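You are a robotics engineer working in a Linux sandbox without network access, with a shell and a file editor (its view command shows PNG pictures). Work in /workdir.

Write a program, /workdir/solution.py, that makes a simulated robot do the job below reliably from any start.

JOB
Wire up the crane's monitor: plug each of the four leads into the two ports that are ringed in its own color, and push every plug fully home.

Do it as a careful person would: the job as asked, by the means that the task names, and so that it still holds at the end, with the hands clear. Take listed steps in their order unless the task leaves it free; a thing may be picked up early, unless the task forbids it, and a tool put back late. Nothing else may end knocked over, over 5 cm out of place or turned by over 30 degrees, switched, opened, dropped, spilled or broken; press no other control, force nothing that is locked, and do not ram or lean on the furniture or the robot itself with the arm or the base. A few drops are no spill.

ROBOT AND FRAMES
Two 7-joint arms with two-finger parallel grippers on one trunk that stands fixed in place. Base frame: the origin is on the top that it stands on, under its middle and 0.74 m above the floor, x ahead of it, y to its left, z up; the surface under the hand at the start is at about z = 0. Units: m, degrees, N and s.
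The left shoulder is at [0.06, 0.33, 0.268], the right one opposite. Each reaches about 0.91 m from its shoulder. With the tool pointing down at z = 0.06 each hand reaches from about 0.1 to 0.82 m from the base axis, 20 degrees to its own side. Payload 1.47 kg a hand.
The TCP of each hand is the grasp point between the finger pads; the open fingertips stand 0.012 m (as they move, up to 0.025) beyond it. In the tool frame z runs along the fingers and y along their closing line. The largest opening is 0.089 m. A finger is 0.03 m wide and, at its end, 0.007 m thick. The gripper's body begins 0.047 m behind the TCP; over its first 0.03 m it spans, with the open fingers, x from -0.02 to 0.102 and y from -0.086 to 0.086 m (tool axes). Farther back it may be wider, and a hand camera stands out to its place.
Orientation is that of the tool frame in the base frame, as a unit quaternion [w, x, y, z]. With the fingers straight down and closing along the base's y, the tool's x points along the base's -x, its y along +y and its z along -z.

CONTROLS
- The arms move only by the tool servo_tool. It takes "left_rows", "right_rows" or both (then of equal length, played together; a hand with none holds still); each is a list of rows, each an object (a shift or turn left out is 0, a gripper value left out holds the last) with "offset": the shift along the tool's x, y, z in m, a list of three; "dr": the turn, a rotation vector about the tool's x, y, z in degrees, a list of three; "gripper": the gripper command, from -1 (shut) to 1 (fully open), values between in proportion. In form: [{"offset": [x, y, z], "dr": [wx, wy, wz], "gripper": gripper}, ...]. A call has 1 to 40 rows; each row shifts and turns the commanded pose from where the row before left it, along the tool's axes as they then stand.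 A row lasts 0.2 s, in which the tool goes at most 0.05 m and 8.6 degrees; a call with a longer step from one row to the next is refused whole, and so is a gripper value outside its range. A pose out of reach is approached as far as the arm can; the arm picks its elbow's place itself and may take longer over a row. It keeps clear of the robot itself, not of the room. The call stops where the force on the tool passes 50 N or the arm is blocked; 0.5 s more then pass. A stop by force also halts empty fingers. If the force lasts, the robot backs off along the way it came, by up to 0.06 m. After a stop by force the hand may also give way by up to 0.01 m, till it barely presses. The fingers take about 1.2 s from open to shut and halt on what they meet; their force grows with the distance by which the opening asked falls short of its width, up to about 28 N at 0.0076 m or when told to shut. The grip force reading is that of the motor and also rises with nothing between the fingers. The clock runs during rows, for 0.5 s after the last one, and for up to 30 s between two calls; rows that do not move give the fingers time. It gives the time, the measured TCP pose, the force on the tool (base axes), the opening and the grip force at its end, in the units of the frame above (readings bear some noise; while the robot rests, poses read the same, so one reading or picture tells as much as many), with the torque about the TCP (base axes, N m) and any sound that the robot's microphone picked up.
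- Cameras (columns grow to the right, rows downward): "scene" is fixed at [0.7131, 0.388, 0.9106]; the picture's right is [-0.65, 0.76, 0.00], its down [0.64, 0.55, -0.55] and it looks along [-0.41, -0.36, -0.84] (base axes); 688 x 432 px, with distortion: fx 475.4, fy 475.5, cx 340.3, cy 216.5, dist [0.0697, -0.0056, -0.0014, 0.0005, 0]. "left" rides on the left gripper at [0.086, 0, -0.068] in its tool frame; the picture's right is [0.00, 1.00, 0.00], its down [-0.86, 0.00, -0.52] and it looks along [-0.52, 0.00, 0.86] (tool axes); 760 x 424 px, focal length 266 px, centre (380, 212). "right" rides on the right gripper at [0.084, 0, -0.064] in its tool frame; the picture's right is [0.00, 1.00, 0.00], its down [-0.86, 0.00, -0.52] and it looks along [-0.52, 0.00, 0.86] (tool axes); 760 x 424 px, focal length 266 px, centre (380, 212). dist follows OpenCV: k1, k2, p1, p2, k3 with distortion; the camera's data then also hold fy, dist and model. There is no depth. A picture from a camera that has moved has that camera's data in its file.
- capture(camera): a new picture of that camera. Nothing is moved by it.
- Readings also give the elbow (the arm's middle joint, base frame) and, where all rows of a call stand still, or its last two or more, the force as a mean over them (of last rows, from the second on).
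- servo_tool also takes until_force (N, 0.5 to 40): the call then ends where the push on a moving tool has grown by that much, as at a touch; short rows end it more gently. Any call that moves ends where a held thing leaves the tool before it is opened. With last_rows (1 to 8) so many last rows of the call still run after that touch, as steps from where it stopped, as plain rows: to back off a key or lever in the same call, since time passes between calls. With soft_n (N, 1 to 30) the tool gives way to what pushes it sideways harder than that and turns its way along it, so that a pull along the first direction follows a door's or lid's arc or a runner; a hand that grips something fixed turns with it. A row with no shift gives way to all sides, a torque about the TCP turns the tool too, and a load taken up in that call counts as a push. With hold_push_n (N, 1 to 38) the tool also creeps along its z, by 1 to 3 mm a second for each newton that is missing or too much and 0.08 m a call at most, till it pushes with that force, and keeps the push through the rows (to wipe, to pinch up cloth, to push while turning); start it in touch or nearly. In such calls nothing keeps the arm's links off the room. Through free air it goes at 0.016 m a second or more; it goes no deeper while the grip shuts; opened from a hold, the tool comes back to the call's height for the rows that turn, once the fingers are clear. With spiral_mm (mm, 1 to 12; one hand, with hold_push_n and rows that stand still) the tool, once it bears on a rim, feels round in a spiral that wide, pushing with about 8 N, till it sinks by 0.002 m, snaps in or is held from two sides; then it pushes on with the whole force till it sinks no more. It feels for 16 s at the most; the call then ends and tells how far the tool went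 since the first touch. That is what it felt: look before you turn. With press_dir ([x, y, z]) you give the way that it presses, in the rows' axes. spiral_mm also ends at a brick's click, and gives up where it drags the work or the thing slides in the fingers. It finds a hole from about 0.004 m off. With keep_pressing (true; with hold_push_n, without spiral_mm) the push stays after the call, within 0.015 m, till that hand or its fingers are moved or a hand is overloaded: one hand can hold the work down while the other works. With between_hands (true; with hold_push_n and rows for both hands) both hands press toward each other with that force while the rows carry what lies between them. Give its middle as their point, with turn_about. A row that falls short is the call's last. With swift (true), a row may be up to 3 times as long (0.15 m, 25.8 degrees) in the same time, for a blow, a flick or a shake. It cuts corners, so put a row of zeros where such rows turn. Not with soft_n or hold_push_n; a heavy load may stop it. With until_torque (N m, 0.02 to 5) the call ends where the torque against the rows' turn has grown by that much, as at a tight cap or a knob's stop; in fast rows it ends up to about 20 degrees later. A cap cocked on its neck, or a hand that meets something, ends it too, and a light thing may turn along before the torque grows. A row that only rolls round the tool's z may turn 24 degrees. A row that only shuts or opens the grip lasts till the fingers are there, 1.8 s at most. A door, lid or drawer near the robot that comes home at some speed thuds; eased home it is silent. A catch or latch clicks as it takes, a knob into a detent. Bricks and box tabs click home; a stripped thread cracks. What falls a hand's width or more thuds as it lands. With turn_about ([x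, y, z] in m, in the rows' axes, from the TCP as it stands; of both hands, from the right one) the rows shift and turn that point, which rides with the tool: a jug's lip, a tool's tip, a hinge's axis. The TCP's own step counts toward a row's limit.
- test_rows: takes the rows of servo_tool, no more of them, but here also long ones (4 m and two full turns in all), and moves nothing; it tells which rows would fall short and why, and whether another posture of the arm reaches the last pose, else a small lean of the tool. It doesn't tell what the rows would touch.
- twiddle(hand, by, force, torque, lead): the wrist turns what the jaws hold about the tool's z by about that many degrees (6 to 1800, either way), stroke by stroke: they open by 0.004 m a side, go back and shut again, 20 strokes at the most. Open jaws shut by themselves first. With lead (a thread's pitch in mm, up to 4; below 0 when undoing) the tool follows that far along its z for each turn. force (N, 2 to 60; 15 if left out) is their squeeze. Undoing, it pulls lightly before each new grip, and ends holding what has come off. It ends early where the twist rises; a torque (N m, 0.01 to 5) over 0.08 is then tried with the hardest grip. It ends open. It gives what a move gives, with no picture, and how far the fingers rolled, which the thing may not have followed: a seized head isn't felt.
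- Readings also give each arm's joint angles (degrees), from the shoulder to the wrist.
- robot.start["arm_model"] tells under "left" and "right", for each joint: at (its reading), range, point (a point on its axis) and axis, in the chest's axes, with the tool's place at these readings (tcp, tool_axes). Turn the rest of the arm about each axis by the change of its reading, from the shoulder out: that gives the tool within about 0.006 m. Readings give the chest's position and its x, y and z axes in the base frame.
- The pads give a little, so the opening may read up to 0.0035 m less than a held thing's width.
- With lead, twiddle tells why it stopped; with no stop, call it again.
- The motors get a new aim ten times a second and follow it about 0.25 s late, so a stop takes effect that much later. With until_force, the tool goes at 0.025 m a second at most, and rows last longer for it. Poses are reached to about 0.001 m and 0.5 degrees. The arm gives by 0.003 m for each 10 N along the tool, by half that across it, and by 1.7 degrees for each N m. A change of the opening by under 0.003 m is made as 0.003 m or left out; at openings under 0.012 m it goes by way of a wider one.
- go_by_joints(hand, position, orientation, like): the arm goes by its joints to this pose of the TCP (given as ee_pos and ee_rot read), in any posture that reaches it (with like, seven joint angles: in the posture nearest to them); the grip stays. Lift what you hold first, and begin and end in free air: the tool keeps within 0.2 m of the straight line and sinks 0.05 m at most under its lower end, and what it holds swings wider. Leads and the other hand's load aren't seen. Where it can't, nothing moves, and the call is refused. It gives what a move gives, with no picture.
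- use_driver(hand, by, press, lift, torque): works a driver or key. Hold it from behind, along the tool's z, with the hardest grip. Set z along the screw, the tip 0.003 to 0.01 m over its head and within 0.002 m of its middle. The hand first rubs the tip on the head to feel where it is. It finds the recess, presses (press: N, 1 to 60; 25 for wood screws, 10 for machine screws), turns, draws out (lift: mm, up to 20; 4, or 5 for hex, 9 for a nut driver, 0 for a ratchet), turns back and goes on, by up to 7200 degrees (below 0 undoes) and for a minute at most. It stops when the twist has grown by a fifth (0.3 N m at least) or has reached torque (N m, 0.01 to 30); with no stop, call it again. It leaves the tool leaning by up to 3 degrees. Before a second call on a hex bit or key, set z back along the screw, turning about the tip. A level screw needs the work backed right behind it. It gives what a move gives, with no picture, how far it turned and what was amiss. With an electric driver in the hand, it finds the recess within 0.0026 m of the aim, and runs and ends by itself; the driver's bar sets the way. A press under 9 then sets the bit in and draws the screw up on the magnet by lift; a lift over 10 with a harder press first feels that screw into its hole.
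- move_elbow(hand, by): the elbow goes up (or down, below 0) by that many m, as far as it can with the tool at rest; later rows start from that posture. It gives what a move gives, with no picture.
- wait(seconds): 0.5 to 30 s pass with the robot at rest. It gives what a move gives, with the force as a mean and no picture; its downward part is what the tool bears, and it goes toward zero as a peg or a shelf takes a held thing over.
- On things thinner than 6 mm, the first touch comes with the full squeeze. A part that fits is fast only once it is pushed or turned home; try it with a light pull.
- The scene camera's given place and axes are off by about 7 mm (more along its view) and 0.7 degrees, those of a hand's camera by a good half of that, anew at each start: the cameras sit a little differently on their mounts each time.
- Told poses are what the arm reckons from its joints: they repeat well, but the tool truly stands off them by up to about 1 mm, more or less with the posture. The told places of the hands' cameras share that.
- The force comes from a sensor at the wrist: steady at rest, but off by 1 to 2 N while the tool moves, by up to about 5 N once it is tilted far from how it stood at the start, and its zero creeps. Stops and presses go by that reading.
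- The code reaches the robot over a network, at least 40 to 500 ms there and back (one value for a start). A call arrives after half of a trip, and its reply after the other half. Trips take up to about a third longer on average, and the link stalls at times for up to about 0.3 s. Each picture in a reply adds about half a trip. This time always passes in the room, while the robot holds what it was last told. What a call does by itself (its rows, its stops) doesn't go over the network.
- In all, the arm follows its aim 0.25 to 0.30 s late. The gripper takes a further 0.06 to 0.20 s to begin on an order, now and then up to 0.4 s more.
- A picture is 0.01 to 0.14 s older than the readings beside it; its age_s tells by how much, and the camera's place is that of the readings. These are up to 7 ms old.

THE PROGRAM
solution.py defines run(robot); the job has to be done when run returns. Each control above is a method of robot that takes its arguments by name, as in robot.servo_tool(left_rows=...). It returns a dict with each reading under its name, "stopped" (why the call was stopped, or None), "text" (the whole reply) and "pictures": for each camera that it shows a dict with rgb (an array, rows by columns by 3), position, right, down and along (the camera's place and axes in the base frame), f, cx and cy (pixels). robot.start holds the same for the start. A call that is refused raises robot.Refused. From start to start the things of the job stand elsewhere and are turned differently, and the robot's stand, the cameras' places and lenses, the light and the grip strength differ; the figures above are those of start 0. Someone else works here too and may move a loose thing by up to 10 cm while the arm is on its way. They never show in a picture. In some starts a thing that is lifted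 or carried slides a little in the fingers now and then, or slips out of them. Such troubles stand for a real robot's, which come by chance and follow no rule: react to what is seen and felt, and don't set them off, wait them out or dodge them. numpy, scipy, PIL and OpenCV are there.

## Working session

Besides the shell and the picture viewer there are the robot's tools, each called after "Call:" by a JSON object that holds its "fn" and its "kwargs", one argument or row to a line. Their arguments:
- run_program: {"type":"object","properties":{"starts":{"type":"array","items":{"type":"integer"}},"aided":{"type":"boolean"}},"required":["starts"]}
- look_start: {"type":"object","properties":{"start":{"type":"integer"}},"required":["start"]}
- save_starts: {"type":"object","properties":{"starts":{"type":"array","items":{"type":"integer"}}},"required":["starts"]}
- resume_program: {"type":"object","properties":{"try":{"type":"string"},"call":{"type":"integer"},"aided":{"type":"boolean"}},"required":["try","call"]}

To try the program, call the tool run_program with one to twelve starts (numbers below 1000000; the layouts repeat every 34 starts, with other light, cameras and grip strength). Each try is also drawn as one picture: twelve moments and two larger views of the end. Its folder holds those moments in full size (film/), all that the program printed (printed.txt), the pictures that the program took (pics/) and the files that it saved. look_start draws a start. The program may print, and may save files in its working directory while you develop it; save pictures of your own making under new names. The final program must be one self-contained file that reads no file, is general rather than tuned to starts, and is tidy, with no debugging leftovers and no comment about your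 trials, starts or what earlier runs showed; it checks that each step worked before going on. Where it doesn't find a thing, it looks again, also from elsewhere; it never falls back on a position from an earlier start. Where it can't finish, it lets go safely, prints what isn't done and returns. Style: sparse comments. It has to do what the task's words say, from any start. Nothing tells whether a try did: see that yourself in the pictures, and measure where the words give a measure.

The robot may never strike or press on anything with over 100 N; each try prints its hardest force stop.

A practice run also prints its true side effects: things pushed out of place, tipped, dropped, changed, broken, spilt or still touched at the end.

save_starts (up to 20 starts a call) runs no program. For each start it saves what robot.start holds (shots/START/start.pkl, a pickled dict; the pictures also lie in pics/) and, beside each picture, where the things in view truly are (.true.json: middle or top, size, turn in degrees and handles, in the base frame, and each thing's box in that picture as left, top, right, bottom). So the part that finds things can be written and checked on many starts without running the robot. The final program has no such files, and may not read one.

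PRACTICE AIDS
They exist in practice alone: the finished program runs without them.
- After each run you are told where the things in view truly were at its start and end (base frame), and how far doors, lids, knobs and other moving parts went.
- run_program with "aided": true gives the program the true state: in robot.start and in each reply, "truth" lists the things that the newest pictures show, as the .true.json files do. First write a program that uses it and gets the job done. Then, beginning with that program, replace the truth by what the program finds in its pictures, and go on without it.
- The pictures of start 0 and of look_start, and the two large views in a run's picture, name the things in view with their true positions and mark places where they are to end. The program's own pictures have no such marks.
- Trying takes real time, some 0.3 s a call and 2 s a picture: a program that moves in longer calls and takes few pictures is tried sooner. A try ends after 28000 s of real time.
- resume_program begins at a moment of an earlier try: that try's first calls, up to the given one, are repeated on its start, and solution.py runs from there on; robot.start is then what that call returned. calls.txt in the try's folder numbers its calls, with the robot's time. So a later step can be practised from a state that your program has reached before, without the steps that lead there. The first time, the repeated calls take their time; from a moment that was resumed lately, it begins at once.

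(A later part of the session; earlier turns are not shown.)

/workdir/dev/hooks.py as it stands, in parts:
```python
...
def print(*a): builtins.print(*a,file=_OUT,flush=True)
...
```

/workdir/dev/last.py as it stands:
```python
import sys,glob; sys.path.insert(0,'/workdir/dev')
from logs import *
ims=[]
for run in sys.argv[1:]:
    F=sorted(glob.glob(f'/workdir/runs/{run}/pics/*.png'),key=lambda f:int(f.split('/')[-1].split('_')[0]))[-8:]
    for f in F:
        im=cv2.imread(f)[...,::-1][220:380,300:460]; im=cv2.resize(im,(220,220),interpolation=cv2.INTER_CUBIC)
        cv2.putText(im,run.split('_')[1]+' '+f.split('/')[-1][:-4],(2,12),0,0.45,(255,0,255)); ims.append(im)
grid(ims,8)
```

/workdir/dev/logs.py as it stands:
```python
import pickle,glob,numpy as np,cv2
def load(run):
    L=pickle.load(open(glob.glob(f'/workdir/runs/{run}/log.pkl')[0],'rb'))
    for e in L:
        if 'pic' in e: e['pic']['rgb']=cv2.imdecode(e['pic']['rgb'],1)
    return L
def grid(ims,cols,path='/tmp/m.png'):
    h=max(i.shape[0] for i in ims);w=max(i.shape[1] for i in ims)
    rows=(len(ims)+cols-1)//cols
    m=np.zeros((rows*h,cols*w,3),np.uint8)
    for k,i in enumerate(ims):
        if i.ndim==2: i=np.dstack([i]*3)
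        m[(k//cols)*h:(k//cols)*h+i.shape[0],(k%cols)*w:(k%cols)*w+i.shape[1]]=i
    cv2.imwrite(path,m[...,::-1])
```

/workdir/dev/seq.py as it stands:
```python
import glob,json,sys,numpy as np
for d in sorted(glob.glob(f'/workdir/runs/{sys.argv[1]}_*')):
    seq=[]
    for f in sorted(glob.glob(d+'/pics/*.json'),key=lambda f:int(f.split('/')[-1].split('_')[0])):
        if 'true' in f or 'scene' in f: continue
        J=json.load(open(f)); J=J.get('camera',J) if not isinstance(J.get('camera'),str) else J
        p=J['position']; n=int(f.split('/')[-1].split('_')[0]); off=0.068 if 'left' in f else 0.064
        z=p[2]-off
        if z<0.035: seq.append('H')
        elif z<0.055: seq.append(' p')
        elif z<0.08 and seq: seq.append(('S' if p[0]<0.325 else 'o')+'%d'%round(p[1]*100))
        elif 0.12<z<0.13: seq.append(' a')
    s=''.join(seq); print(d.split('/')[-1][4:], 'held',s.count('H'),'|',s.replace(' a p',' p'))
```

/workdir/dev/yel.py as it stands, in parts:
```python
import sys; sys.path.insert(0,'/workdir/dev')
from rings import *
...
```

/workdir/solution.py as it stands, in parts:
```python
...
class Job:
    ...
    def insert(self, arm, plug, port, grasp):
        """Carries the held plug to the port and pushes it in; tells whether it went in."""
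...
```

```bash
cd /workdir; cat runs/041_*/printed.txt; python3 dev/seq.py 041; python3 dev/last.py 041_start131162 041_start821455 041_start762258 041_start478995
```

```text
start123996 held 8 |  pHS12o12 pHS23o23 pHS30o30 pHS6o6 pHS-12o-12 pHS-19o-18 pHS-32o-32 p pHS-6o-6o-32o-18o-12o5o12o23o30
start131162 held 9 |  pHS-28o-28 pHS-2o-2 p p pHS35o35 pHS11o11 pHS-8o-8 pHS-14o-14 p pHS16o16 a a pH pHS28o28o-28o-14o-8o-2o11o16o35
start352767 held 8 |  pHS28o28 pHS16o17 pHS35o35 pHS10o10 pHS-7o-7 pHS-13o-13 a pHS-1o-1 a pHS-27o-27o-13o-7o-1o10o17o28o35
start478995 held 8 |  pHS-1o-1 p pHS35o35 pHS-27o-27 pHS17o17 pHS11o11 pHS28o28 p p pHS-13o-13 a pHS-7o-7o-27o-13o-1o11o17o28o35
start494301 held 8 |  pHS-2o-2 pHS11o11 pHS17o17 pHS29o28 pHS35o35 pHS-8o-8 pHS-14o-14 pHS-28o-28o-14o-8o-2o11o17o28o35
start604336 held 9 |  pHS26o26 pHS21o21 pHS9o9 pHS2o2 pHS-4o-4 pHS38o38 pHS-18o-18 p pH pHS45o45o-18o-4o3o9o20o26o38
start633159 held 8 |  pHS28o28 pHS-2o-2 pHS35o35 pHS16o16 pHS10o10 pHS-8o-8 pHS-14o-14 pHS-28o-28o-14o-8o-2o10o16o28o35
start66035 held 8 |  pHS28o28 pHS11o10 pHS-2o-2 pHS-8o-8 pHS-14o-14 pHS-28o-28 pHS16o17 p pHS35o35o-28o-14o-8o-2o10o16o28
start762258 held 9 |  pHS-28o-28 p pHS17o16 pHS28o28 pHS11o10 pHS-2o-2 pHS-8o-8 pHS-14o-14 pH a a a pHS35o35o-28o-13o-8o-2o11o17o28
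start821455 held 9 |  pHS10o11 pHS-27o-27 p a pHS-13o-13 pHS-1o-1 pHS-7o-7o-7 pHS35 pHS17o17 a pHS28o28 pHS35o35o-27o-14o-7o-2o10o16o28
start928736 held 8 |  pHS8o8 p pHS27o27 pHS21o20 pHS3o3 pHS-3o-3 pHS38o38 pHS45o45 pHS-17o-17o-3o2o8o20o27o38o45
start950782 held 9 |  pHS23o23 pHS11o11 pHS6o6 pHS-6o-6 pHS30o30 pHS-32o-32 pHS-12o-12 pHS-18 pHS-18o-18o-32o-12o-6o6o12o23o30
```

View /tmp/m.png

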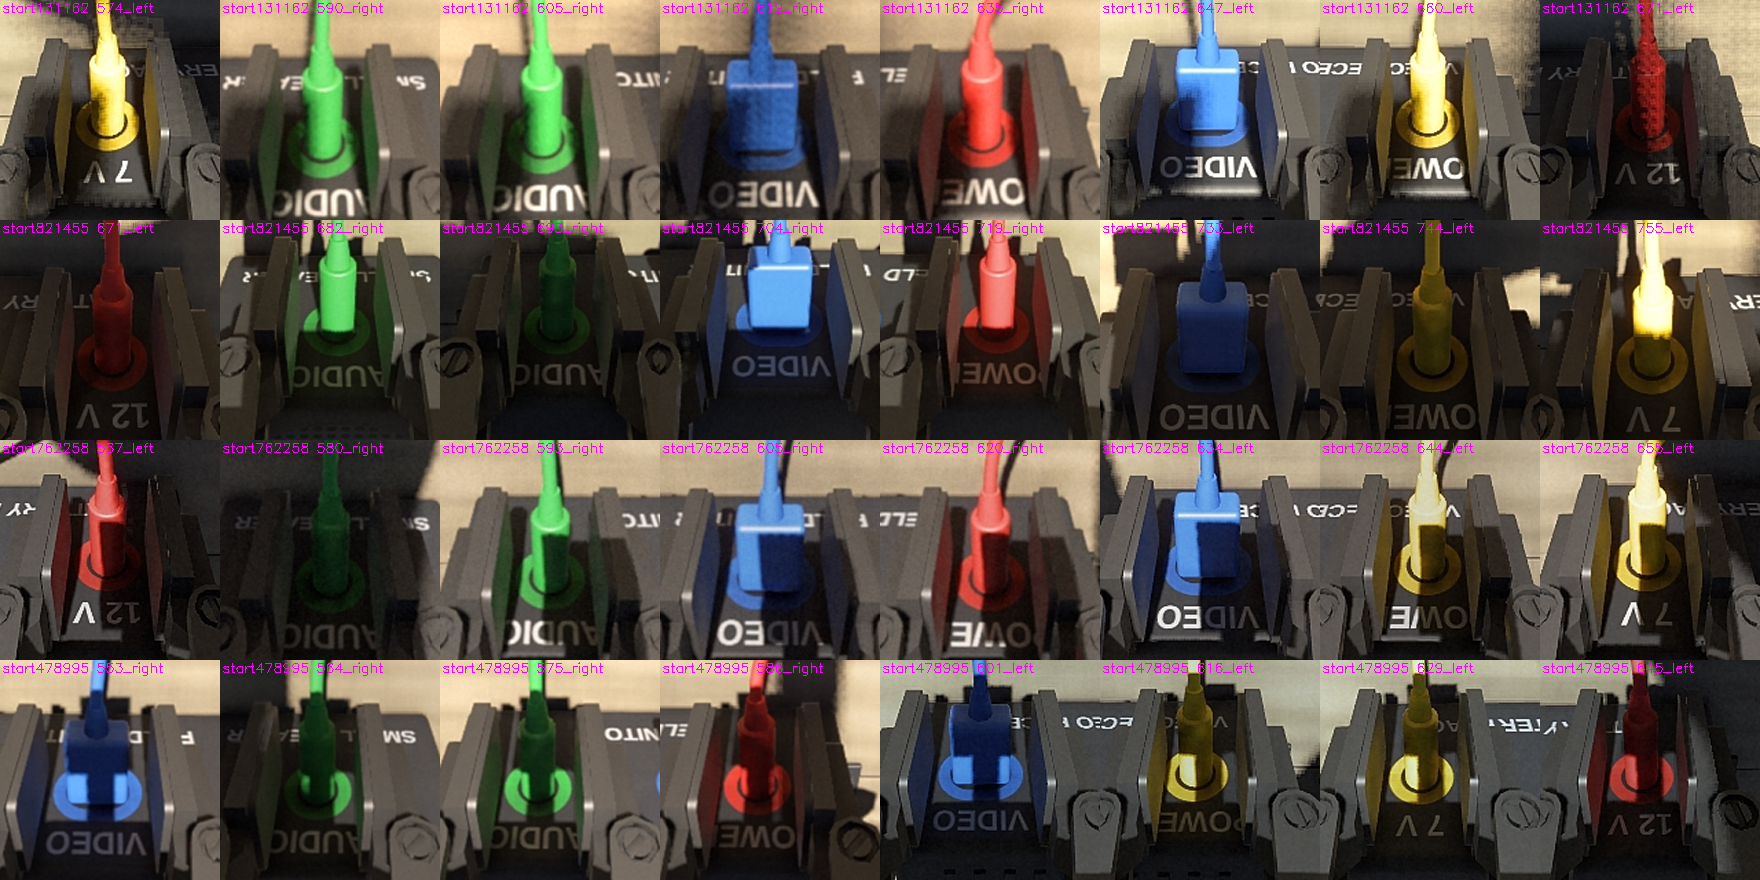

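View /workdir/runs/041_start131162/film.png

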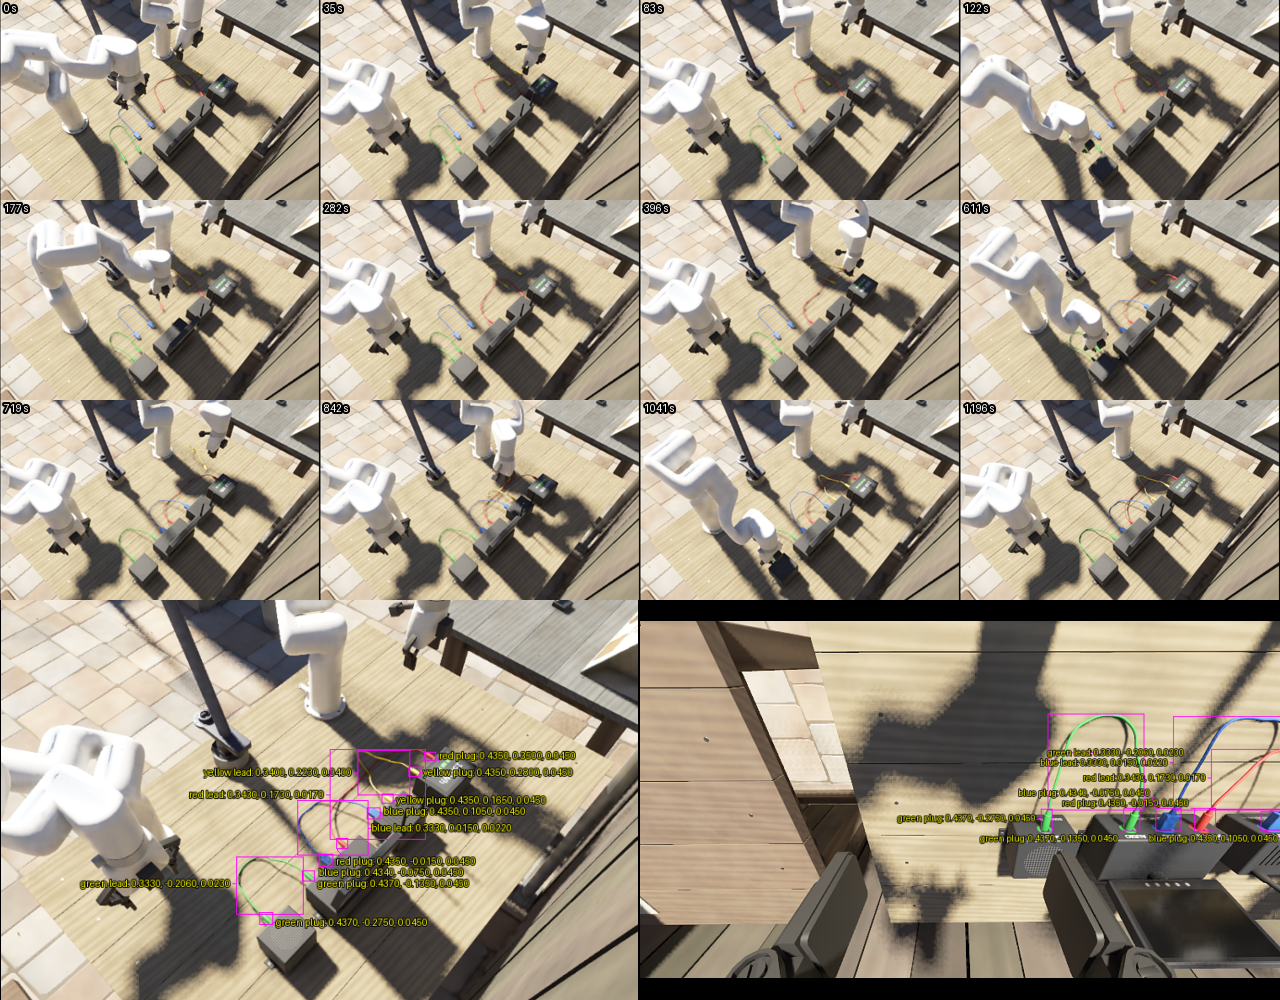

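Call:
{"fn": "run_program", "kwargs": {
  "starts": [728925,368874,854983,46516,406962,593475,123617,896661,894440,298024,402968,400372],
  "aided": false
}}

```text
start 728925: the program ran to its end; ended at 906 s after 489 calls; force stops 0; side effects: none; picture: runs/042_start728925/film.png
truly, at the start (base frame, m): yellow lead middle [0.314, 0.475, 0.003]; yellow plug middle [0.428, 0.461, 0.006], turned -118.0 degrees; yellow plug middle [0.391, 0.39, 0.006], turned -118.0 degrees; red lead middle [0.19, 0.094, 0.002]; red plug middle [0.28, 0.235, 0.006], turned -76.0 degrees; red plug middle [0.336, 0.012, 0.006], turned -76.0 degrees; blue lead middle [0.282, 0.077, 0.003]; blue plug middle [0.378, 0.147, 0.006], turned -76.0 degrees; blue plug middle [0.4, 0.06, 0.006], turned -76.0 degrees; green lead middle [0.185, -0.062, 0.003]; green plug middle [0.294, -0.022, 0.006], turned -90.0 degrees; green plug middle [0.294, -0.102, 0.006], turned -90.0 degrees
truly, at the end (base frame, m): yellow lead middle [0.332, 0.322, 0.022]; yellow plug middle [0.435, 0.38, 0.045], turned -90.0 degrees; yellow plug middle [0.435, 0.265, 0.045], turned -90.0 degrees; red lead middle [0.34, 0.268, 0.029]; red plug middle [0.435, 0.45, 0.045], turned -90.0 degrees; red plug middle [0.435, 0.085, 0.046], turned -91.0 degrees; blue lead middle [0.333, 0.115, 0.022]; blue plug middle [0.435, 0.205, 0.045], turned -90.0 degrees; blue plug middle [0.435, 0.025, 0.045], turned -90.0 degrees; green lead middle [0.334, -0.106, 0.023]; green plug middle [0.437, -0.035, 0.045], turned -90.0 degrees; green plug middle [0.437, -0.175, 0.045], turned -90.0 degrees

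start 368874: the program ran to its end; ended at 1011 s after 522 calls; force stops 0; side effects: none; picture: runs/042_start368874/film.png
truly, at the start (base frame, m): yellow lead middle [0.275, 0.385, 0.003]; yellow plug middle [0.388, 0.373, 0.006], turned -117.0 degrees; yellow plug middle [0.352, 0.302, 0.006], turned -117.0 degrees; red lead middle [0.244, 0.086, 0.002]; red plug middle [0.294, 0.246, 0.006], turned -60.0 degrees; red plug middle [0.407, 0.046, 0.006], turned -60.0 degrees; blue lead middle [0.234, -0.072, 0.003]; blue plug middle [0.35, -0.047, 0.006], turned -100.0 degrees; blue plug middle [0.334, -0.136, 0.006], turned -100.0 degrees; green lead middle [0.261, -0.256, 0.003]; green plug middle [0.369, -0.213, 0.006], turned -88.0 degrees; green plug middle [0.371, -0.293, 0.006], turned -88.0 degrees
truly, at the end (base frame, m): yellow lead middle [0.332, 0.223, 0.022]; yellow plug middle [0.435, 0.28, 0.045], turned -90.0 degrees; yellow plug middle [0.435, 0.165, 0.045], turned -90.0 degrees; red lead middle [0.343, 0.167, 0.027]; red plug middle [0.435, 0.35, 0.045], turned -90.0 degrees; red plug middle [0.435, -0.015, 0.045], turned -90.0 degrees; blue lead middle [0.333, 0.015, 0.023]; blue plug middle [0.435, 0.105, 0.045], turned -90.0 degrees; blue plug middle [0.434, -0.075, 0.045], turned -90.0 degrees; green lead middle [0.333, -0.206, 0.023]; green plug middle [0.437, -0.135, 0.045], turned -90.0 degrees; green plug middle [0.437, -0.275, 0.045], turned -90.0 degrees

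start 854983: the program ran to its end; ended at 983 s after 570 calls; force stops 0; side effects: none; picture: runs/042_start854983/film.png
truly, at the start (base frame, m): yellow lead middle [0.315, 0.371, 0.003]; yellow plug middle [0.423, 0.406, 0.006], turned -93.0 degrees; yellow plug middle [0.42, 0.326, 0.006], turned -93.0 degrees; red lead middle [0.185, 0.094, 0.002]; red plug middle [0.323, 0.188, 0.006], turned -99.0 degrees; red plug middle [0.287, -0.039, 0.006], turned -99.0 degrees; blue lead middle [0.286, -0.109, 0.003]; blue plug middle [0.386, -0.044, 0.006], turned -79.0 degrees; blue plug middle [0.402, -0.133, 0.006], turned -79.0 degrees; green lead middle [0.185, -0.208, 0.003]; green plug middle [0.274, -0.134, 0.007], turned -69.0 degrees; green plug middle [0.3, -0.208, 0.006], turned -70.0 degrees
truly, at the end (base frame, m): yellow lead middle [0.334, 0.219, 0.022]; yellow plug middle [0.435, 0.28, 0.045], turned -90.0 degrees; yellow plug middle [0.435, 0.165, 0.045], turned -90.0 degrees; red lead middle [0.341, 0.168, 0.025]; red plug middle [0.435, 0.35, 0.044], turned -91.0 degrees; red plug middle [0.435, -0.015, 0.045], turned -90.0 degrees; blue lead middle [0.333, 0.015, 0.022]; blue plug middle [0.434, 0.105, 0.045], turned -90.0 degrees; blue plug middle [0.434, -0.075, 0.045], turned -90.0 degrees; green lead middle [0.334, -0.207, 0.023]; green plug middle [0.437, -0.135, 0.045], turned -90.0 degrees; green plug middle [0.437, -0.275, 0.045], turned -90.0 degrees

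start 46516: the program ran to its end; ended at 824 s after 491 calls; force stops 0; side effects: none; picture: runs/042_start46516/film.png
truly, at the start (base frame, m): yellow lead middle [0.3, 0.388, 0.003]; yellow plug middle [0.414, 0.384, 0.006], turned -113.0 degrees; yellow plug middle [0.383, 0.31, 0.006], turned -113.0 degrees; red lead middle [0.247, 0.164, 0.002]; red plug middle [0.411, 0.201, 0.006], turned -121.0 degrees; red plug middle [0.293, 0.003, 0.006], turned -121.0 degrees; blue lead middle [0.246, -0.032, 0.003]; blue plug middle [0.364, -0.045, 0.006], turned -118.0 degrees; blue plug middle [0.321, -0.124, 0.006], turned -118.0 degrees; green lead middle [0.257, -0.339, 0.003]; green plug middle [0.346, -0.264, 0.006], turned -70.0 degrees; green plug middle [0.373, -0.34, 0.006], turned -70.0 degrees
truly, at the end (base frame, m): yellow lead middle [0.332, 0.222, 0.023]; yellow plug middle [0.435, 0.28, 0.045], turned -90.0 degrees; yellow plug middle [0.435, 0.165, 0.045], turned -90.0 degrees; red lead middle [0.344, 0.165, 0.022]; red plug middle [0.435, 0.35, 0.045], turned -90.0 degrees; red plug middle [0.435, -0.015, 0.045], turned -90.0 degrees; blue lead middle [0.333, 0.015, 0.022]; blue plug middle [0.435, 0.105, 0.045], turned -90.0 degrees; blue plug middle [0.434, -0.075, 0.045], turned -90.0 degrees; green lead middle [0.334, -0.205, 0.023]; green plug middle [0.437, -0.135, 0.045], turned -90.0 degrees; green plug middle [0.437, -0.275, 0.045], turned -90.0 degrees

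start 406962: the program ran to its end; ended at 1063 s after 580 calls; force stops 0; side effects: none; picture: runs/042_start406962/film.png
truly, at the start (base frame, m): yellow lead middle [0.285, 0.395, 0.003]; yellow plug middle [0.398, 0.38, 0.006], turned -118.0 degrees; yellow plug middle [0.361, 0.31, 0.006], turned -118.0 degrees; red lead middle [0.198, 0.131, 0.002]; red plug middle [0.362, 0.166, 0.006], turned -121.0 degrees; red plug middle [0.242, -0.031, 0.006], turned -121.0 degrees; blue lead middle [0.259, -0.103, 0.003]; blue plug middle [0.377, -0.085, 0.006], turned -103.0 degrees; blue plug middle [0.356, -0.172, 0.006], turned -103.0 degrees; green lead middle [0.279, -0.293, 0.003]; green plug middle [0.37, -0.22, 0.006], turned -71.0 degrees; green plug middle [0.396, -0.295, 0.006], turned -71.0 degrees
truly, at the end (base frame, m): yellow lead middle [0.332, 0.222, 0.024]; yellow plug middle [0.435, 0.28, 0.045], turned -91.0 degrees; yellow plug middle [0.435, 0.165, 0.045], turned -90.0 degrees; red lead middle [0.344, 0.165, 0.023]; red plug middle [0.435, 0.35, 0.045], turned -90.0 degrees; red plug middle [0.435, -0.015, 0.045], turned -90.0 degrees; blue lead middle [0.333, 0.015, 0.022]; blue plug middle [0.435, 0.105, 0.045], turned -90.0 degrees; blue plug middle [0.434, -0.075, 0.045], turned -90.0 degrees; green lead middle [0.334, -0.205, 0.023]; green plug middle [0.437, -0.135, 0.045], turned -90.0 degrees; green plug middle [0.437, -0.275, 0.045], turned -90.0 degrees

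start 593475: the program ran to its end; ended at 926 s after 530 calls; force stops 0; side effects: none; picture: runs/042_start593475/film.png
truly, at the start (base frame, m): yellow lead middle [0.215, 0.249, 0.003]; yellow plug middle [0.286, 0.338, 0.006], turned -59.0 degrees; yellow plug middle [0.327, 0.27, 0.006], turned -59.0 degrees; red lead middle [0.193, 0.029, 0.002]; red plug middle [0.266, 0.174, 0.006], turned -66.0 degrees; red plug middle [0.354, -0.034, 0.006], turned -76.0 degrees; blue lead middle [0.294, -0.142, 0.003]; blue plug middle [0.415, -0.143, 0.006], turned -105.0 degrees; blue plug middle [0.377, -0.224, 0.006], turned -114.0 degrees; green lead middle [0.319, -0.428, 0.003]; green plug middle [0.394, -0.339, 0.006], turned -61.0 degrees; green plug middle [0.433, -0.409, 0.006], turned -61.0 degrees
truly, at the end (base frame, m): yellow lead middle [0.333, 0.174, 0.021]; yellow plug middle [0.435, 0.23, 0.045], turned -90.0 degrees; yellow plug middle [0.435, 0.115, 0.045], turned -90.0 degrees; red lead middle [0.341, 0.115, 0.025]; red plug middle [0.435, 0.3, 0.045], turned -91.0 degrees; red plug middle [0.435, -0.065, 0.045], turned -90.0 degrees; blue lead middle [0.333, -0.035, 0.022]; blue plug middle [0.435, 0.055, 0.045], turned -90.0 degrees; blue plug middle [0.434, -0.125, 0.045], turned -90.0 degrees; green lead middle [0.334, -0.253, 0.023]; green plug middle [0.437, -0.185, 0.045], turned -90.0 degrees; green plug middle [0.437, -0.325, 0.045], turned -90.0 degrees

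start 123617: the program ran to its end; ended at 746 s after 462 calls; force stops 0; side effects: none; picture: runs/042_start123617/film.png
truly, at the start (base frame, m): yellow lead middle [0.306, 0.259, 0.003]; yellow plug middle [0.415, 0.292, 0.006], turned -94.0 degrees; yellow plug middle [0.41, 0.213, 0.006], turned -94.0 degrees; red lead middle [0.225, 0.073, 0.003]; red plug middle [0.371, 0.155, 0.006], turned -104.0 degrees; red plug middle [0.315, -0.067, 0.006], turned -105.0 degrees; blue lead middle [0.275, -0.067, 0.003]; blue plug middle [0.382, -0.014, 0.006], turned -86.0 degrees; blue plug middle [0.388, -0.104, 0.006], turned -86.0 degrees; green lead middle [0.283, -0.243, 0.003]; green plug middle [0.359, -0.155, 0.006], turned -61.0 degrees; green plug middle [0.398, -0.225, 0.006], turned -61.0 degrees
truly, at the end (base frame, m): yellow lead middle [0.332, 0.173, 0.023]; yellow plug middle [0.435, 0.23, 0.045], turned -91.0 degrees; yellow plug middle [0.435, 0.115, 0.045], turned -90.0 degrees; red lead middle [0.342, 0.116, 0.026]; red plug middle [0.435, 0.3, 0.045], turned -90.0 degrees; red plug middle [0.435, -0.065, 0.045], turned -90.0 degrees; blue lead middle [0.333, -0.035, 0.022]; blue plug middle [0.435, 0.055, 0.045], turned -90.0 degrees; blue plug middle [0.435, -0.125, 0.045], turned -90.0 degrees; green lead middle [0.334, -0.256, 0.023]; green plug middle [0.437, -0.185, 0.045], turned -89.0 degrees; green plug middle [0.437, -0.325, 0.045], turned -90.0 degrees

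start 896661: the program ran to its end; ended at 898 s after 499 calls; force stops 0; side effects: none; picture: runs/042_start896661/film.png
truly, at the start (base frame, m): yellow lead middle [0.214, 0.481, 0.003]; yellow plug middle [0.328, 0.476, 0.006], turned -113.0 degrees; yellow plug middle [0.297, 0.402, 0.006], turned -113.0 degrees; red lead middle [0.201, 0.132, 0.003]; red plug middle [0.331, 0.247, 0.006], turned -90.0 degrees; red plug middle [0.314, 0.01, 0.006], turned -93.0 degrees; blue lead middle [0.293, -0.008, 0.003]; blue plug middle [0.39, 0.057, 0.006], turned -79.0 degrees; blue plug middle [0.413, -0.03, 0.006], turned -81.0 degrees; green lead middle [0.276, -0.166, 0.003]; green plug middle [0.392, -0.161, 0.006], turned -108.0 degrees; green plug middle [0.368, -0.238, 0.006], turned -108.0 degrees
truly, at the end (base frame, m): yellow lead middle [0.332, 0.321, 0.022]; yellow plug middle [0.435, 0.38, 0.045], turned -90.0 degrees; yellow plug middle [0.435, 0.265, 0.045], turned -90.0 degrees; red lead middle [0.342, 0.267, 0.026]; red plug middle [0.435, 0.45, 0.045], turned -90.0 degrees; red plug middle [0.435, 0.085, 0.045], turned -90.0 degrees; blue lead middle [0.333, 0.115, 0.022]; blue plug middle [0.435, 0.205, 0.045], turned -90.0 degrees; blue plug middle [0.435, 0.025, 0.045], turned -90.0 degrees; green lead middle [0.334, -0.105, 0.023]; green plug middle [0.437, -0.035, 0.045], turned -90.0 degrees; green plug middle [0.437, -0.175, 0.045], turned -90.0 degrees

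start 894440: the program ran to its end; ended at 811 s after 485 calls; force stops 0; side effects: none; picture: runs/042_start894440/film.png
truly, at the start (base frame, m): yellow lead middle [0.224, 0.413, 0.003]; yellow plug middle [0.334, 0.385, 0.006], turned -125.0 degrees; yellow plug middle [0.289, 0.32, 0.006], turned -125.0 degrees; red lead middle [0.244, 0.137, 0.002]; red plug middle [0.394, 0.21, 0.006], turned -107.0 degrees; red plug middle [0.325, -0.01, 0.006], turned -108.0 degrees; blue lead middle [0.266, -0.192, 0.003]; blue plug middle [0.339, -0.098, 0.006], turned -60.0 degrees; blue plug middle [0.384, -0.177, 0.006], turned -60.0 degrees; green lead middle [0.314, -0.382, 0.003]; green plug middle [0.393, -0.297, 0.006], turned -63.0 degrees; green plug middle [0.429, -0.368, 0.006], turned -63.0 degrees
truly, at the end (base frame, m): yellow lead middle [0.332, 0.223, 0.022]; yellow plug middle [0.435, 0.28, 0.045], turned -91.0 degrees; yellow plug middle [0.435, 0.165, 0.045], turned -90.0 degrees; red lead middle [0.344, 0.167, 0.023]; red plug middle [0.435, 0.35, 0.045], turned -90.0 degrees; red plug middle [0.435, -0.015, 0.045], turned -90.0 degrees; blue lead middle [0.333, 0.015, 0.022]; blue plug middle [0.435, 0.105, 0.045], turned -90.0 degrees; blue plug middle [0.434, -0.075, 0.045], turned -90.0 degrees; green lead middle [0.334, -0.203, 0.023]; green plug middle [0.437, -0.135, 0.045], turned -90.0 degrees; green plug middle [0.437, -0.275, 0.045], turned -90.0 degrees

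start 298024: the program ran to its end; ended at 853 s after 440 calls; force stops 0; side effects: none; picture: runs/042_start298024/film.png
truly, at the start (base frame, m): yellow lead middle [0.3, 0.335, 0.003]; yellow plug middle [0.412, 0.358, 0.006], turned -99.0 degrees; yellow plug middle [0.399, 0.279, 0.006], turned -99.0 degrees; red lead middle [0.243, 0.136, 0.002]; red plug middle [0.376, 0.237, 0.006], turned -96.0 degrees; red plug middle [0.352, 0.008, 0.006], turned -96.0 degrees; blue lead middle [0.279, -0.115, 0.003]; blue plug middle [0.382, -0.059, 0.006], turned -81.0 degrees; blue plug middle [0.396, -0.148, 0.006], turned -85.0 degrees; green lead middle [0.299, -0.229, 0.003]; green plug middle [0.413, -0.257, 0.006], turned -125.0 degrees; green plug middle [0.366, -0.322, 0.006], turned -125.0 degrees
truly, at the end (base frame, m): yellow lead middle [0.332, 0.222, 0.023]; yellow plug middle [0.435, 0.28, 0.045], turned -90.0 degrees; yellow plug middle [0.435, 0.165, 0.045], turned -90.0 degrees; red lead middle [0.344, 0.167, 0.022]; red plug middle [0.435, 0.35, 0.045], turned -90.0 degrees; red plug middle [0.435, -0.015, 0.045], turned -90.0 degrees; blue lead middle [0.333, 0.015, 0.022]; blue plug middle [0.435, 0.105, 0.045], turned -90.0 degrees; blue plug middle [0.434, -0.075, 0.045], turned -90.0 degrees; green lead middle [0.334, -0.204, 0.023]; green plug middle [0.437, -0.135, 0.045], turned -90.0 degrees; green plug middle [0.437, -0.275, 0.045], turned -91.0 degrees

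start 402968: the program ran to its end; ended at 830 s after 483 calls; force stops 0; side effects: none; picture: runs/042_start402968/film.png
truly, at the start (base frame, m): yellow lead middle [0.276, 0.354, 0.003]; yellow plug middle [0.383, 0.391, 0.006], turned -92.0 degrees; yellow plug middle [0.381, 0.311, 0.006], turned -92.0 degrees; red lead middle [0.23, 0.12, 0.002]; red plug middle [0.376, 0.203, 0.006], turned -103.0 degrees; red plug middle [0.322, -0.021, 0.006], turned -103.0 degrees; blue lead middle [0.27, -0.099, 0.003]; blue plug middle [0.384, -0.064, 0.006], turned -95.0 degrees; blue plug middle [0.376, -0.154, 0.006], turned -95.0 degrees; green lead middle [0.264, -0.286, 0.003]; green plug middle [0.357, -0.217, 0.006], turned -74.0 degrees; green plug middle [0.38, -0.293, 0.006], turned -74.0 degrees
truly, at the end (base frame, m): yellow lead middle [0.332, 0.223, 0.023]; yellow plug middle [0.435, 0.28, 0.045], turned -91.0 degrees; yellow plug middle [0.435, 0.165, 0.045], turned -90.0 degrees; red lead middle [0.344, 0.167, 0.022]; red plug middle [0.435, 0.35, 0.045], turned -90.0 degrees; red plug middle [0.435, -0.015, 0.045], turned -90.0 degrees; blue lead middle [0.333, 0.015, 0.022]; blue plug middle [0.435, 0.105, 0.045], turned -90.0 degrees; blue plug middle [0.434, -0.075, 0.045], turned -90.0 degrees; green lead middle [0.334, -0.206, 0.023]; green plug middle [0.437, -0.135, 0.045], turned -90.0 degrees; green plug middle [0.437, -0.275, 0.045], turned -89.0 degrees

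start 400372: the program ran to its end; ended at 978 s after 530 calls; force stops 0; side effects: none; picture: runs/042_start400372/film.png
truly, at the start (base frame, m): yellow lead middle [0.217, 0.237, 0.004]; yellow plug middle [0.326, 0.269, 0.006], turned -94.0 degrees; yellow plug middle [0.321, 0.19, 0.006], turned -94.0 degrees; red lead middle [0.212, 0.143, 0.002]; red plug middle [0.358, 0.226, 0.006], turned -104.0 degrees; red plug middle [0.304, 0.003, 0.006], turned -104.0 degrees; blue lead middle [0.278, -0.095, 0.003]; blue plug middle [0.396, -0.077, 0.006], turned -104.0 degrees; blue plug middle [0.375, -0.164, 0.006], turned -104.0 degrees; green lead middle [0.279, -0.325, 0.003]; green plug middle [0.388, -0.285, 0.006], turned -90.0 degrees; green plug middle [0.388, -0.365, 0.006], turned -90.0 degrees
truly, at the end (base frame, m): yellow lead middle [0.332, 0.223, 0.022]; yellow plug middle [0.435, 0.28, 0.045], turned -90.0 degrees; yellow plug middle [0.435, 0.165, 0.045], turned -90.0 degrees; red lead middle [0.343, 0.168, 0.022]; red plug middle [0.435, 0.35, 0.045], turned -91.0 degrees; red plug middle [0.435, -0.015, 0.045], turned -90.0 degrees; blue lead middle [0.333, 0.017, 0.022]; blue plug middle [0.435, 0.105, 0.045], turned -90.0 degrees; blue plug middle [0.434, -0.075, 0.044], turned -90.0 degrees; green lead middle [0.334, -0.205, 0.023]; green plug middle [0.437, -0.135, 0.045], turned -90.0 degrees; green plug middle [0.437, -0.275, 0.045], turned -89.0 degrees
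```

```bash
cd /workdir; cmp solution.py dev/final_v3.py && echo same; cat runs/04[012]_*/printed.txt | wc -c; python3 dev/seq.py 042; for r in 040 041 042; do python3 dev/seq.py $r; done > /tmp/all.txt; echo "tries with extra held: $(awk '$3>8' /tmp/all.txt | wc -l)"; echo "tries with extra low look or extra held: $(grep -E ' p |held (9|1[0-9])' /tmp/all.txt | wc -l)"; grep -n '#' solution.py
python3 - <<'E'
import sys,glob,json; sys.path.insert(0,'/workdir/dev')
from logs import *
ims=[]
for d in sorted(glob.glob('/workdir/runs/04[012]_*')):
    F=[]
    for f in sorted(glob.glob(d+'/pics/*.json'),key=lambda f:int(f.split('/')[-1].split('_')[0])):
        if 'true' in f or 'scene' in f: continue
        p=json.load(open(f))['position']; z=p[2]-(0.068 if 'left' in f else 0.064)
        F.append((f,'H' if z<0.035 else 'p' if z<0.055 else ('S' if p[0]<0.325 else 'o') if z<0.08 else 'x'))
    for i,(f,k) in enumerate(F):
        if k=='H' and not (F[i+1][1]=='S' and F[i+2][1] in 'oS'):
            for g in (f,F[i+1][0] if F[i+1][1]=='S' else None):
                im=np.zeros((220,220,3),np.uint8)
                if g:
                    im=cv2.resize(cv2.imread(g[:-4]+'png')[...,::-1][190:390,280:480],(220,220),interpolation=cv2.INTER_CUBIC)
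                    cv2.putText(im,d.split('start')[-1]+' '+g.split('/')[-1][:-5],(2,12),0,0.45,(255,0,255))
                ims.append(im)
print(len(ims)//2); grid(ims,8)
E
```

```text
same
0
start123617 held 8 |  pHS11o11 pHS23o23 pHS5o6 pHS-33o-33 pHS-19o-19 pHS-13o-13 pHS-7o-7 pHS30o30o-33o-19o-13o-7o5o11o23
start298024 held 8 |  pHS16o16 pHS11o11 pHS-1o-1 pHS28o28 pHS35o35 pHS-7o-7 pHS-13o-13 pHS-27o-27o-13o-7o-1o10o16o28o35
start368874 held 9 |  pHS-28o-27 pHS17o17 pHS28 pHS11o10 pHS-2o-2 pHS-7o-8 pHS-14o-14 pHS28o28 a pHS35o35o-27o-13o-7o-1o11o17o28
start400372 held 9 |  pHS28o28 pHS16o16 pHS11o10 pHS-2o-1 pHS35o35 pHS-14o-13 pHS-28 pHS-28o-27 a pHS-8o-7o-27o-13o-1o16o28o35o10
start402968 held 8 |  pHS17o17 pHS10o10 pHS-2o-2 pHS-8o-8 pHS-14o-14 pHS-28o-28 pHS28o28 pHS35o35o-28o-14o-8o-1o11o17o28
start406962 held 8 |  p pHS16o16 pHS-27o-27 pHS10o10o10 pHS-2o-2 pHS-8o-8 pHS-13o-13 pHS35o35 a pHS28o28o-27o-13o-7o-2o10o17o35
start46516 held 8 |  pHS17o16 pHS11o11 pHS-2o-2 pHS28o28 p pHS-8o-8 pHS35o35 pHS-14o-14 pHS-28o-28o-14o-8o-2o10o17o28o35
start593475 held 9 |  pHS-7o-7 pHS6o6 pHS11o11 pHS-13o-13 pHS-19o-19 a pHS-33o-33 pH pHS23o23 pHS30o30o-33o-19o-13o6o11o23o-7
start728925 held 8 |  p pHS2o2 pHS20o21 pHS27o26 pHS-18o-18 pHS38o38 pHS45o45 pHS9o8 pHS-4o-4o-18o2o8o20o27o38o45
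start854983 held 8 |  p pHS17o17 a pHS11o11 pHS35o35 pHS28o28 pHS-28o-28 pHS-8o-8 a pHS-14o-14 p pHS-2o-2o-28o-14o-8o11o17o28o35
start894440 held 8 |  pHS-2o-2 pHS10o10 pHS17o16 pHS-8o-8 pHS-14o-14 a pHS-28o-28 pHS28o28 pHS35o35o-28o-14o-8o-2o10o16o28
start896661 held 8 |  p pHS20o21 pHS26o26 pHS38o38 pHS45o45 pHS2o3 pHS9o8 pHS-4o-4 pHS-18o-18o-4o2o8o20o26o38o45
tries with extra held: 11
tries with extra low look or extra held: 26
15:# Sizes of the parts, in m.
26:# Forces in N: the most to pull on a cord at first, and the pushes on a plug.
275:# The camera's place and a line of sight clear of the fingers, in the tool frame.
277:# Yaw, pitch and roll (degrees) and distance of the looks at the rings.
323:    # Yellow is the only one of the colors that burns out to white.
756:# How far behind the body's front the pads may take hold, and how much that is shunned.
1002:                # A sunlit plug can be washed out from up here; the look from lower down decides.
1088:        # Shade can make a plug seem to have slid, so the bound widens with each slip at this port.
13
```

View /tmp/m.png

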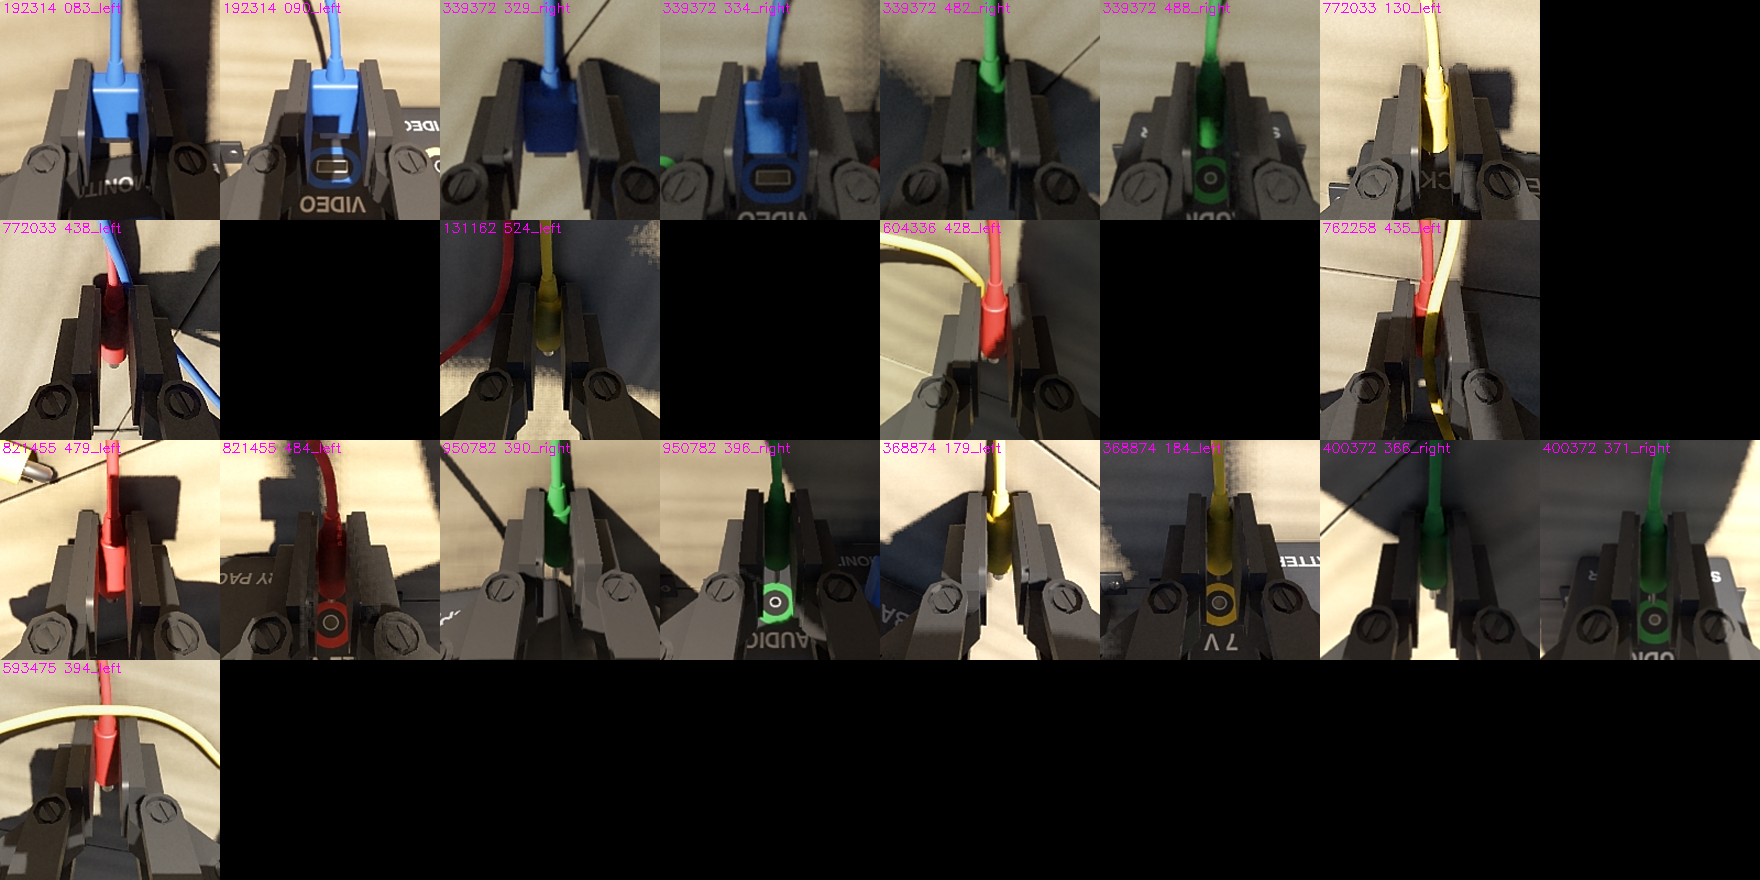

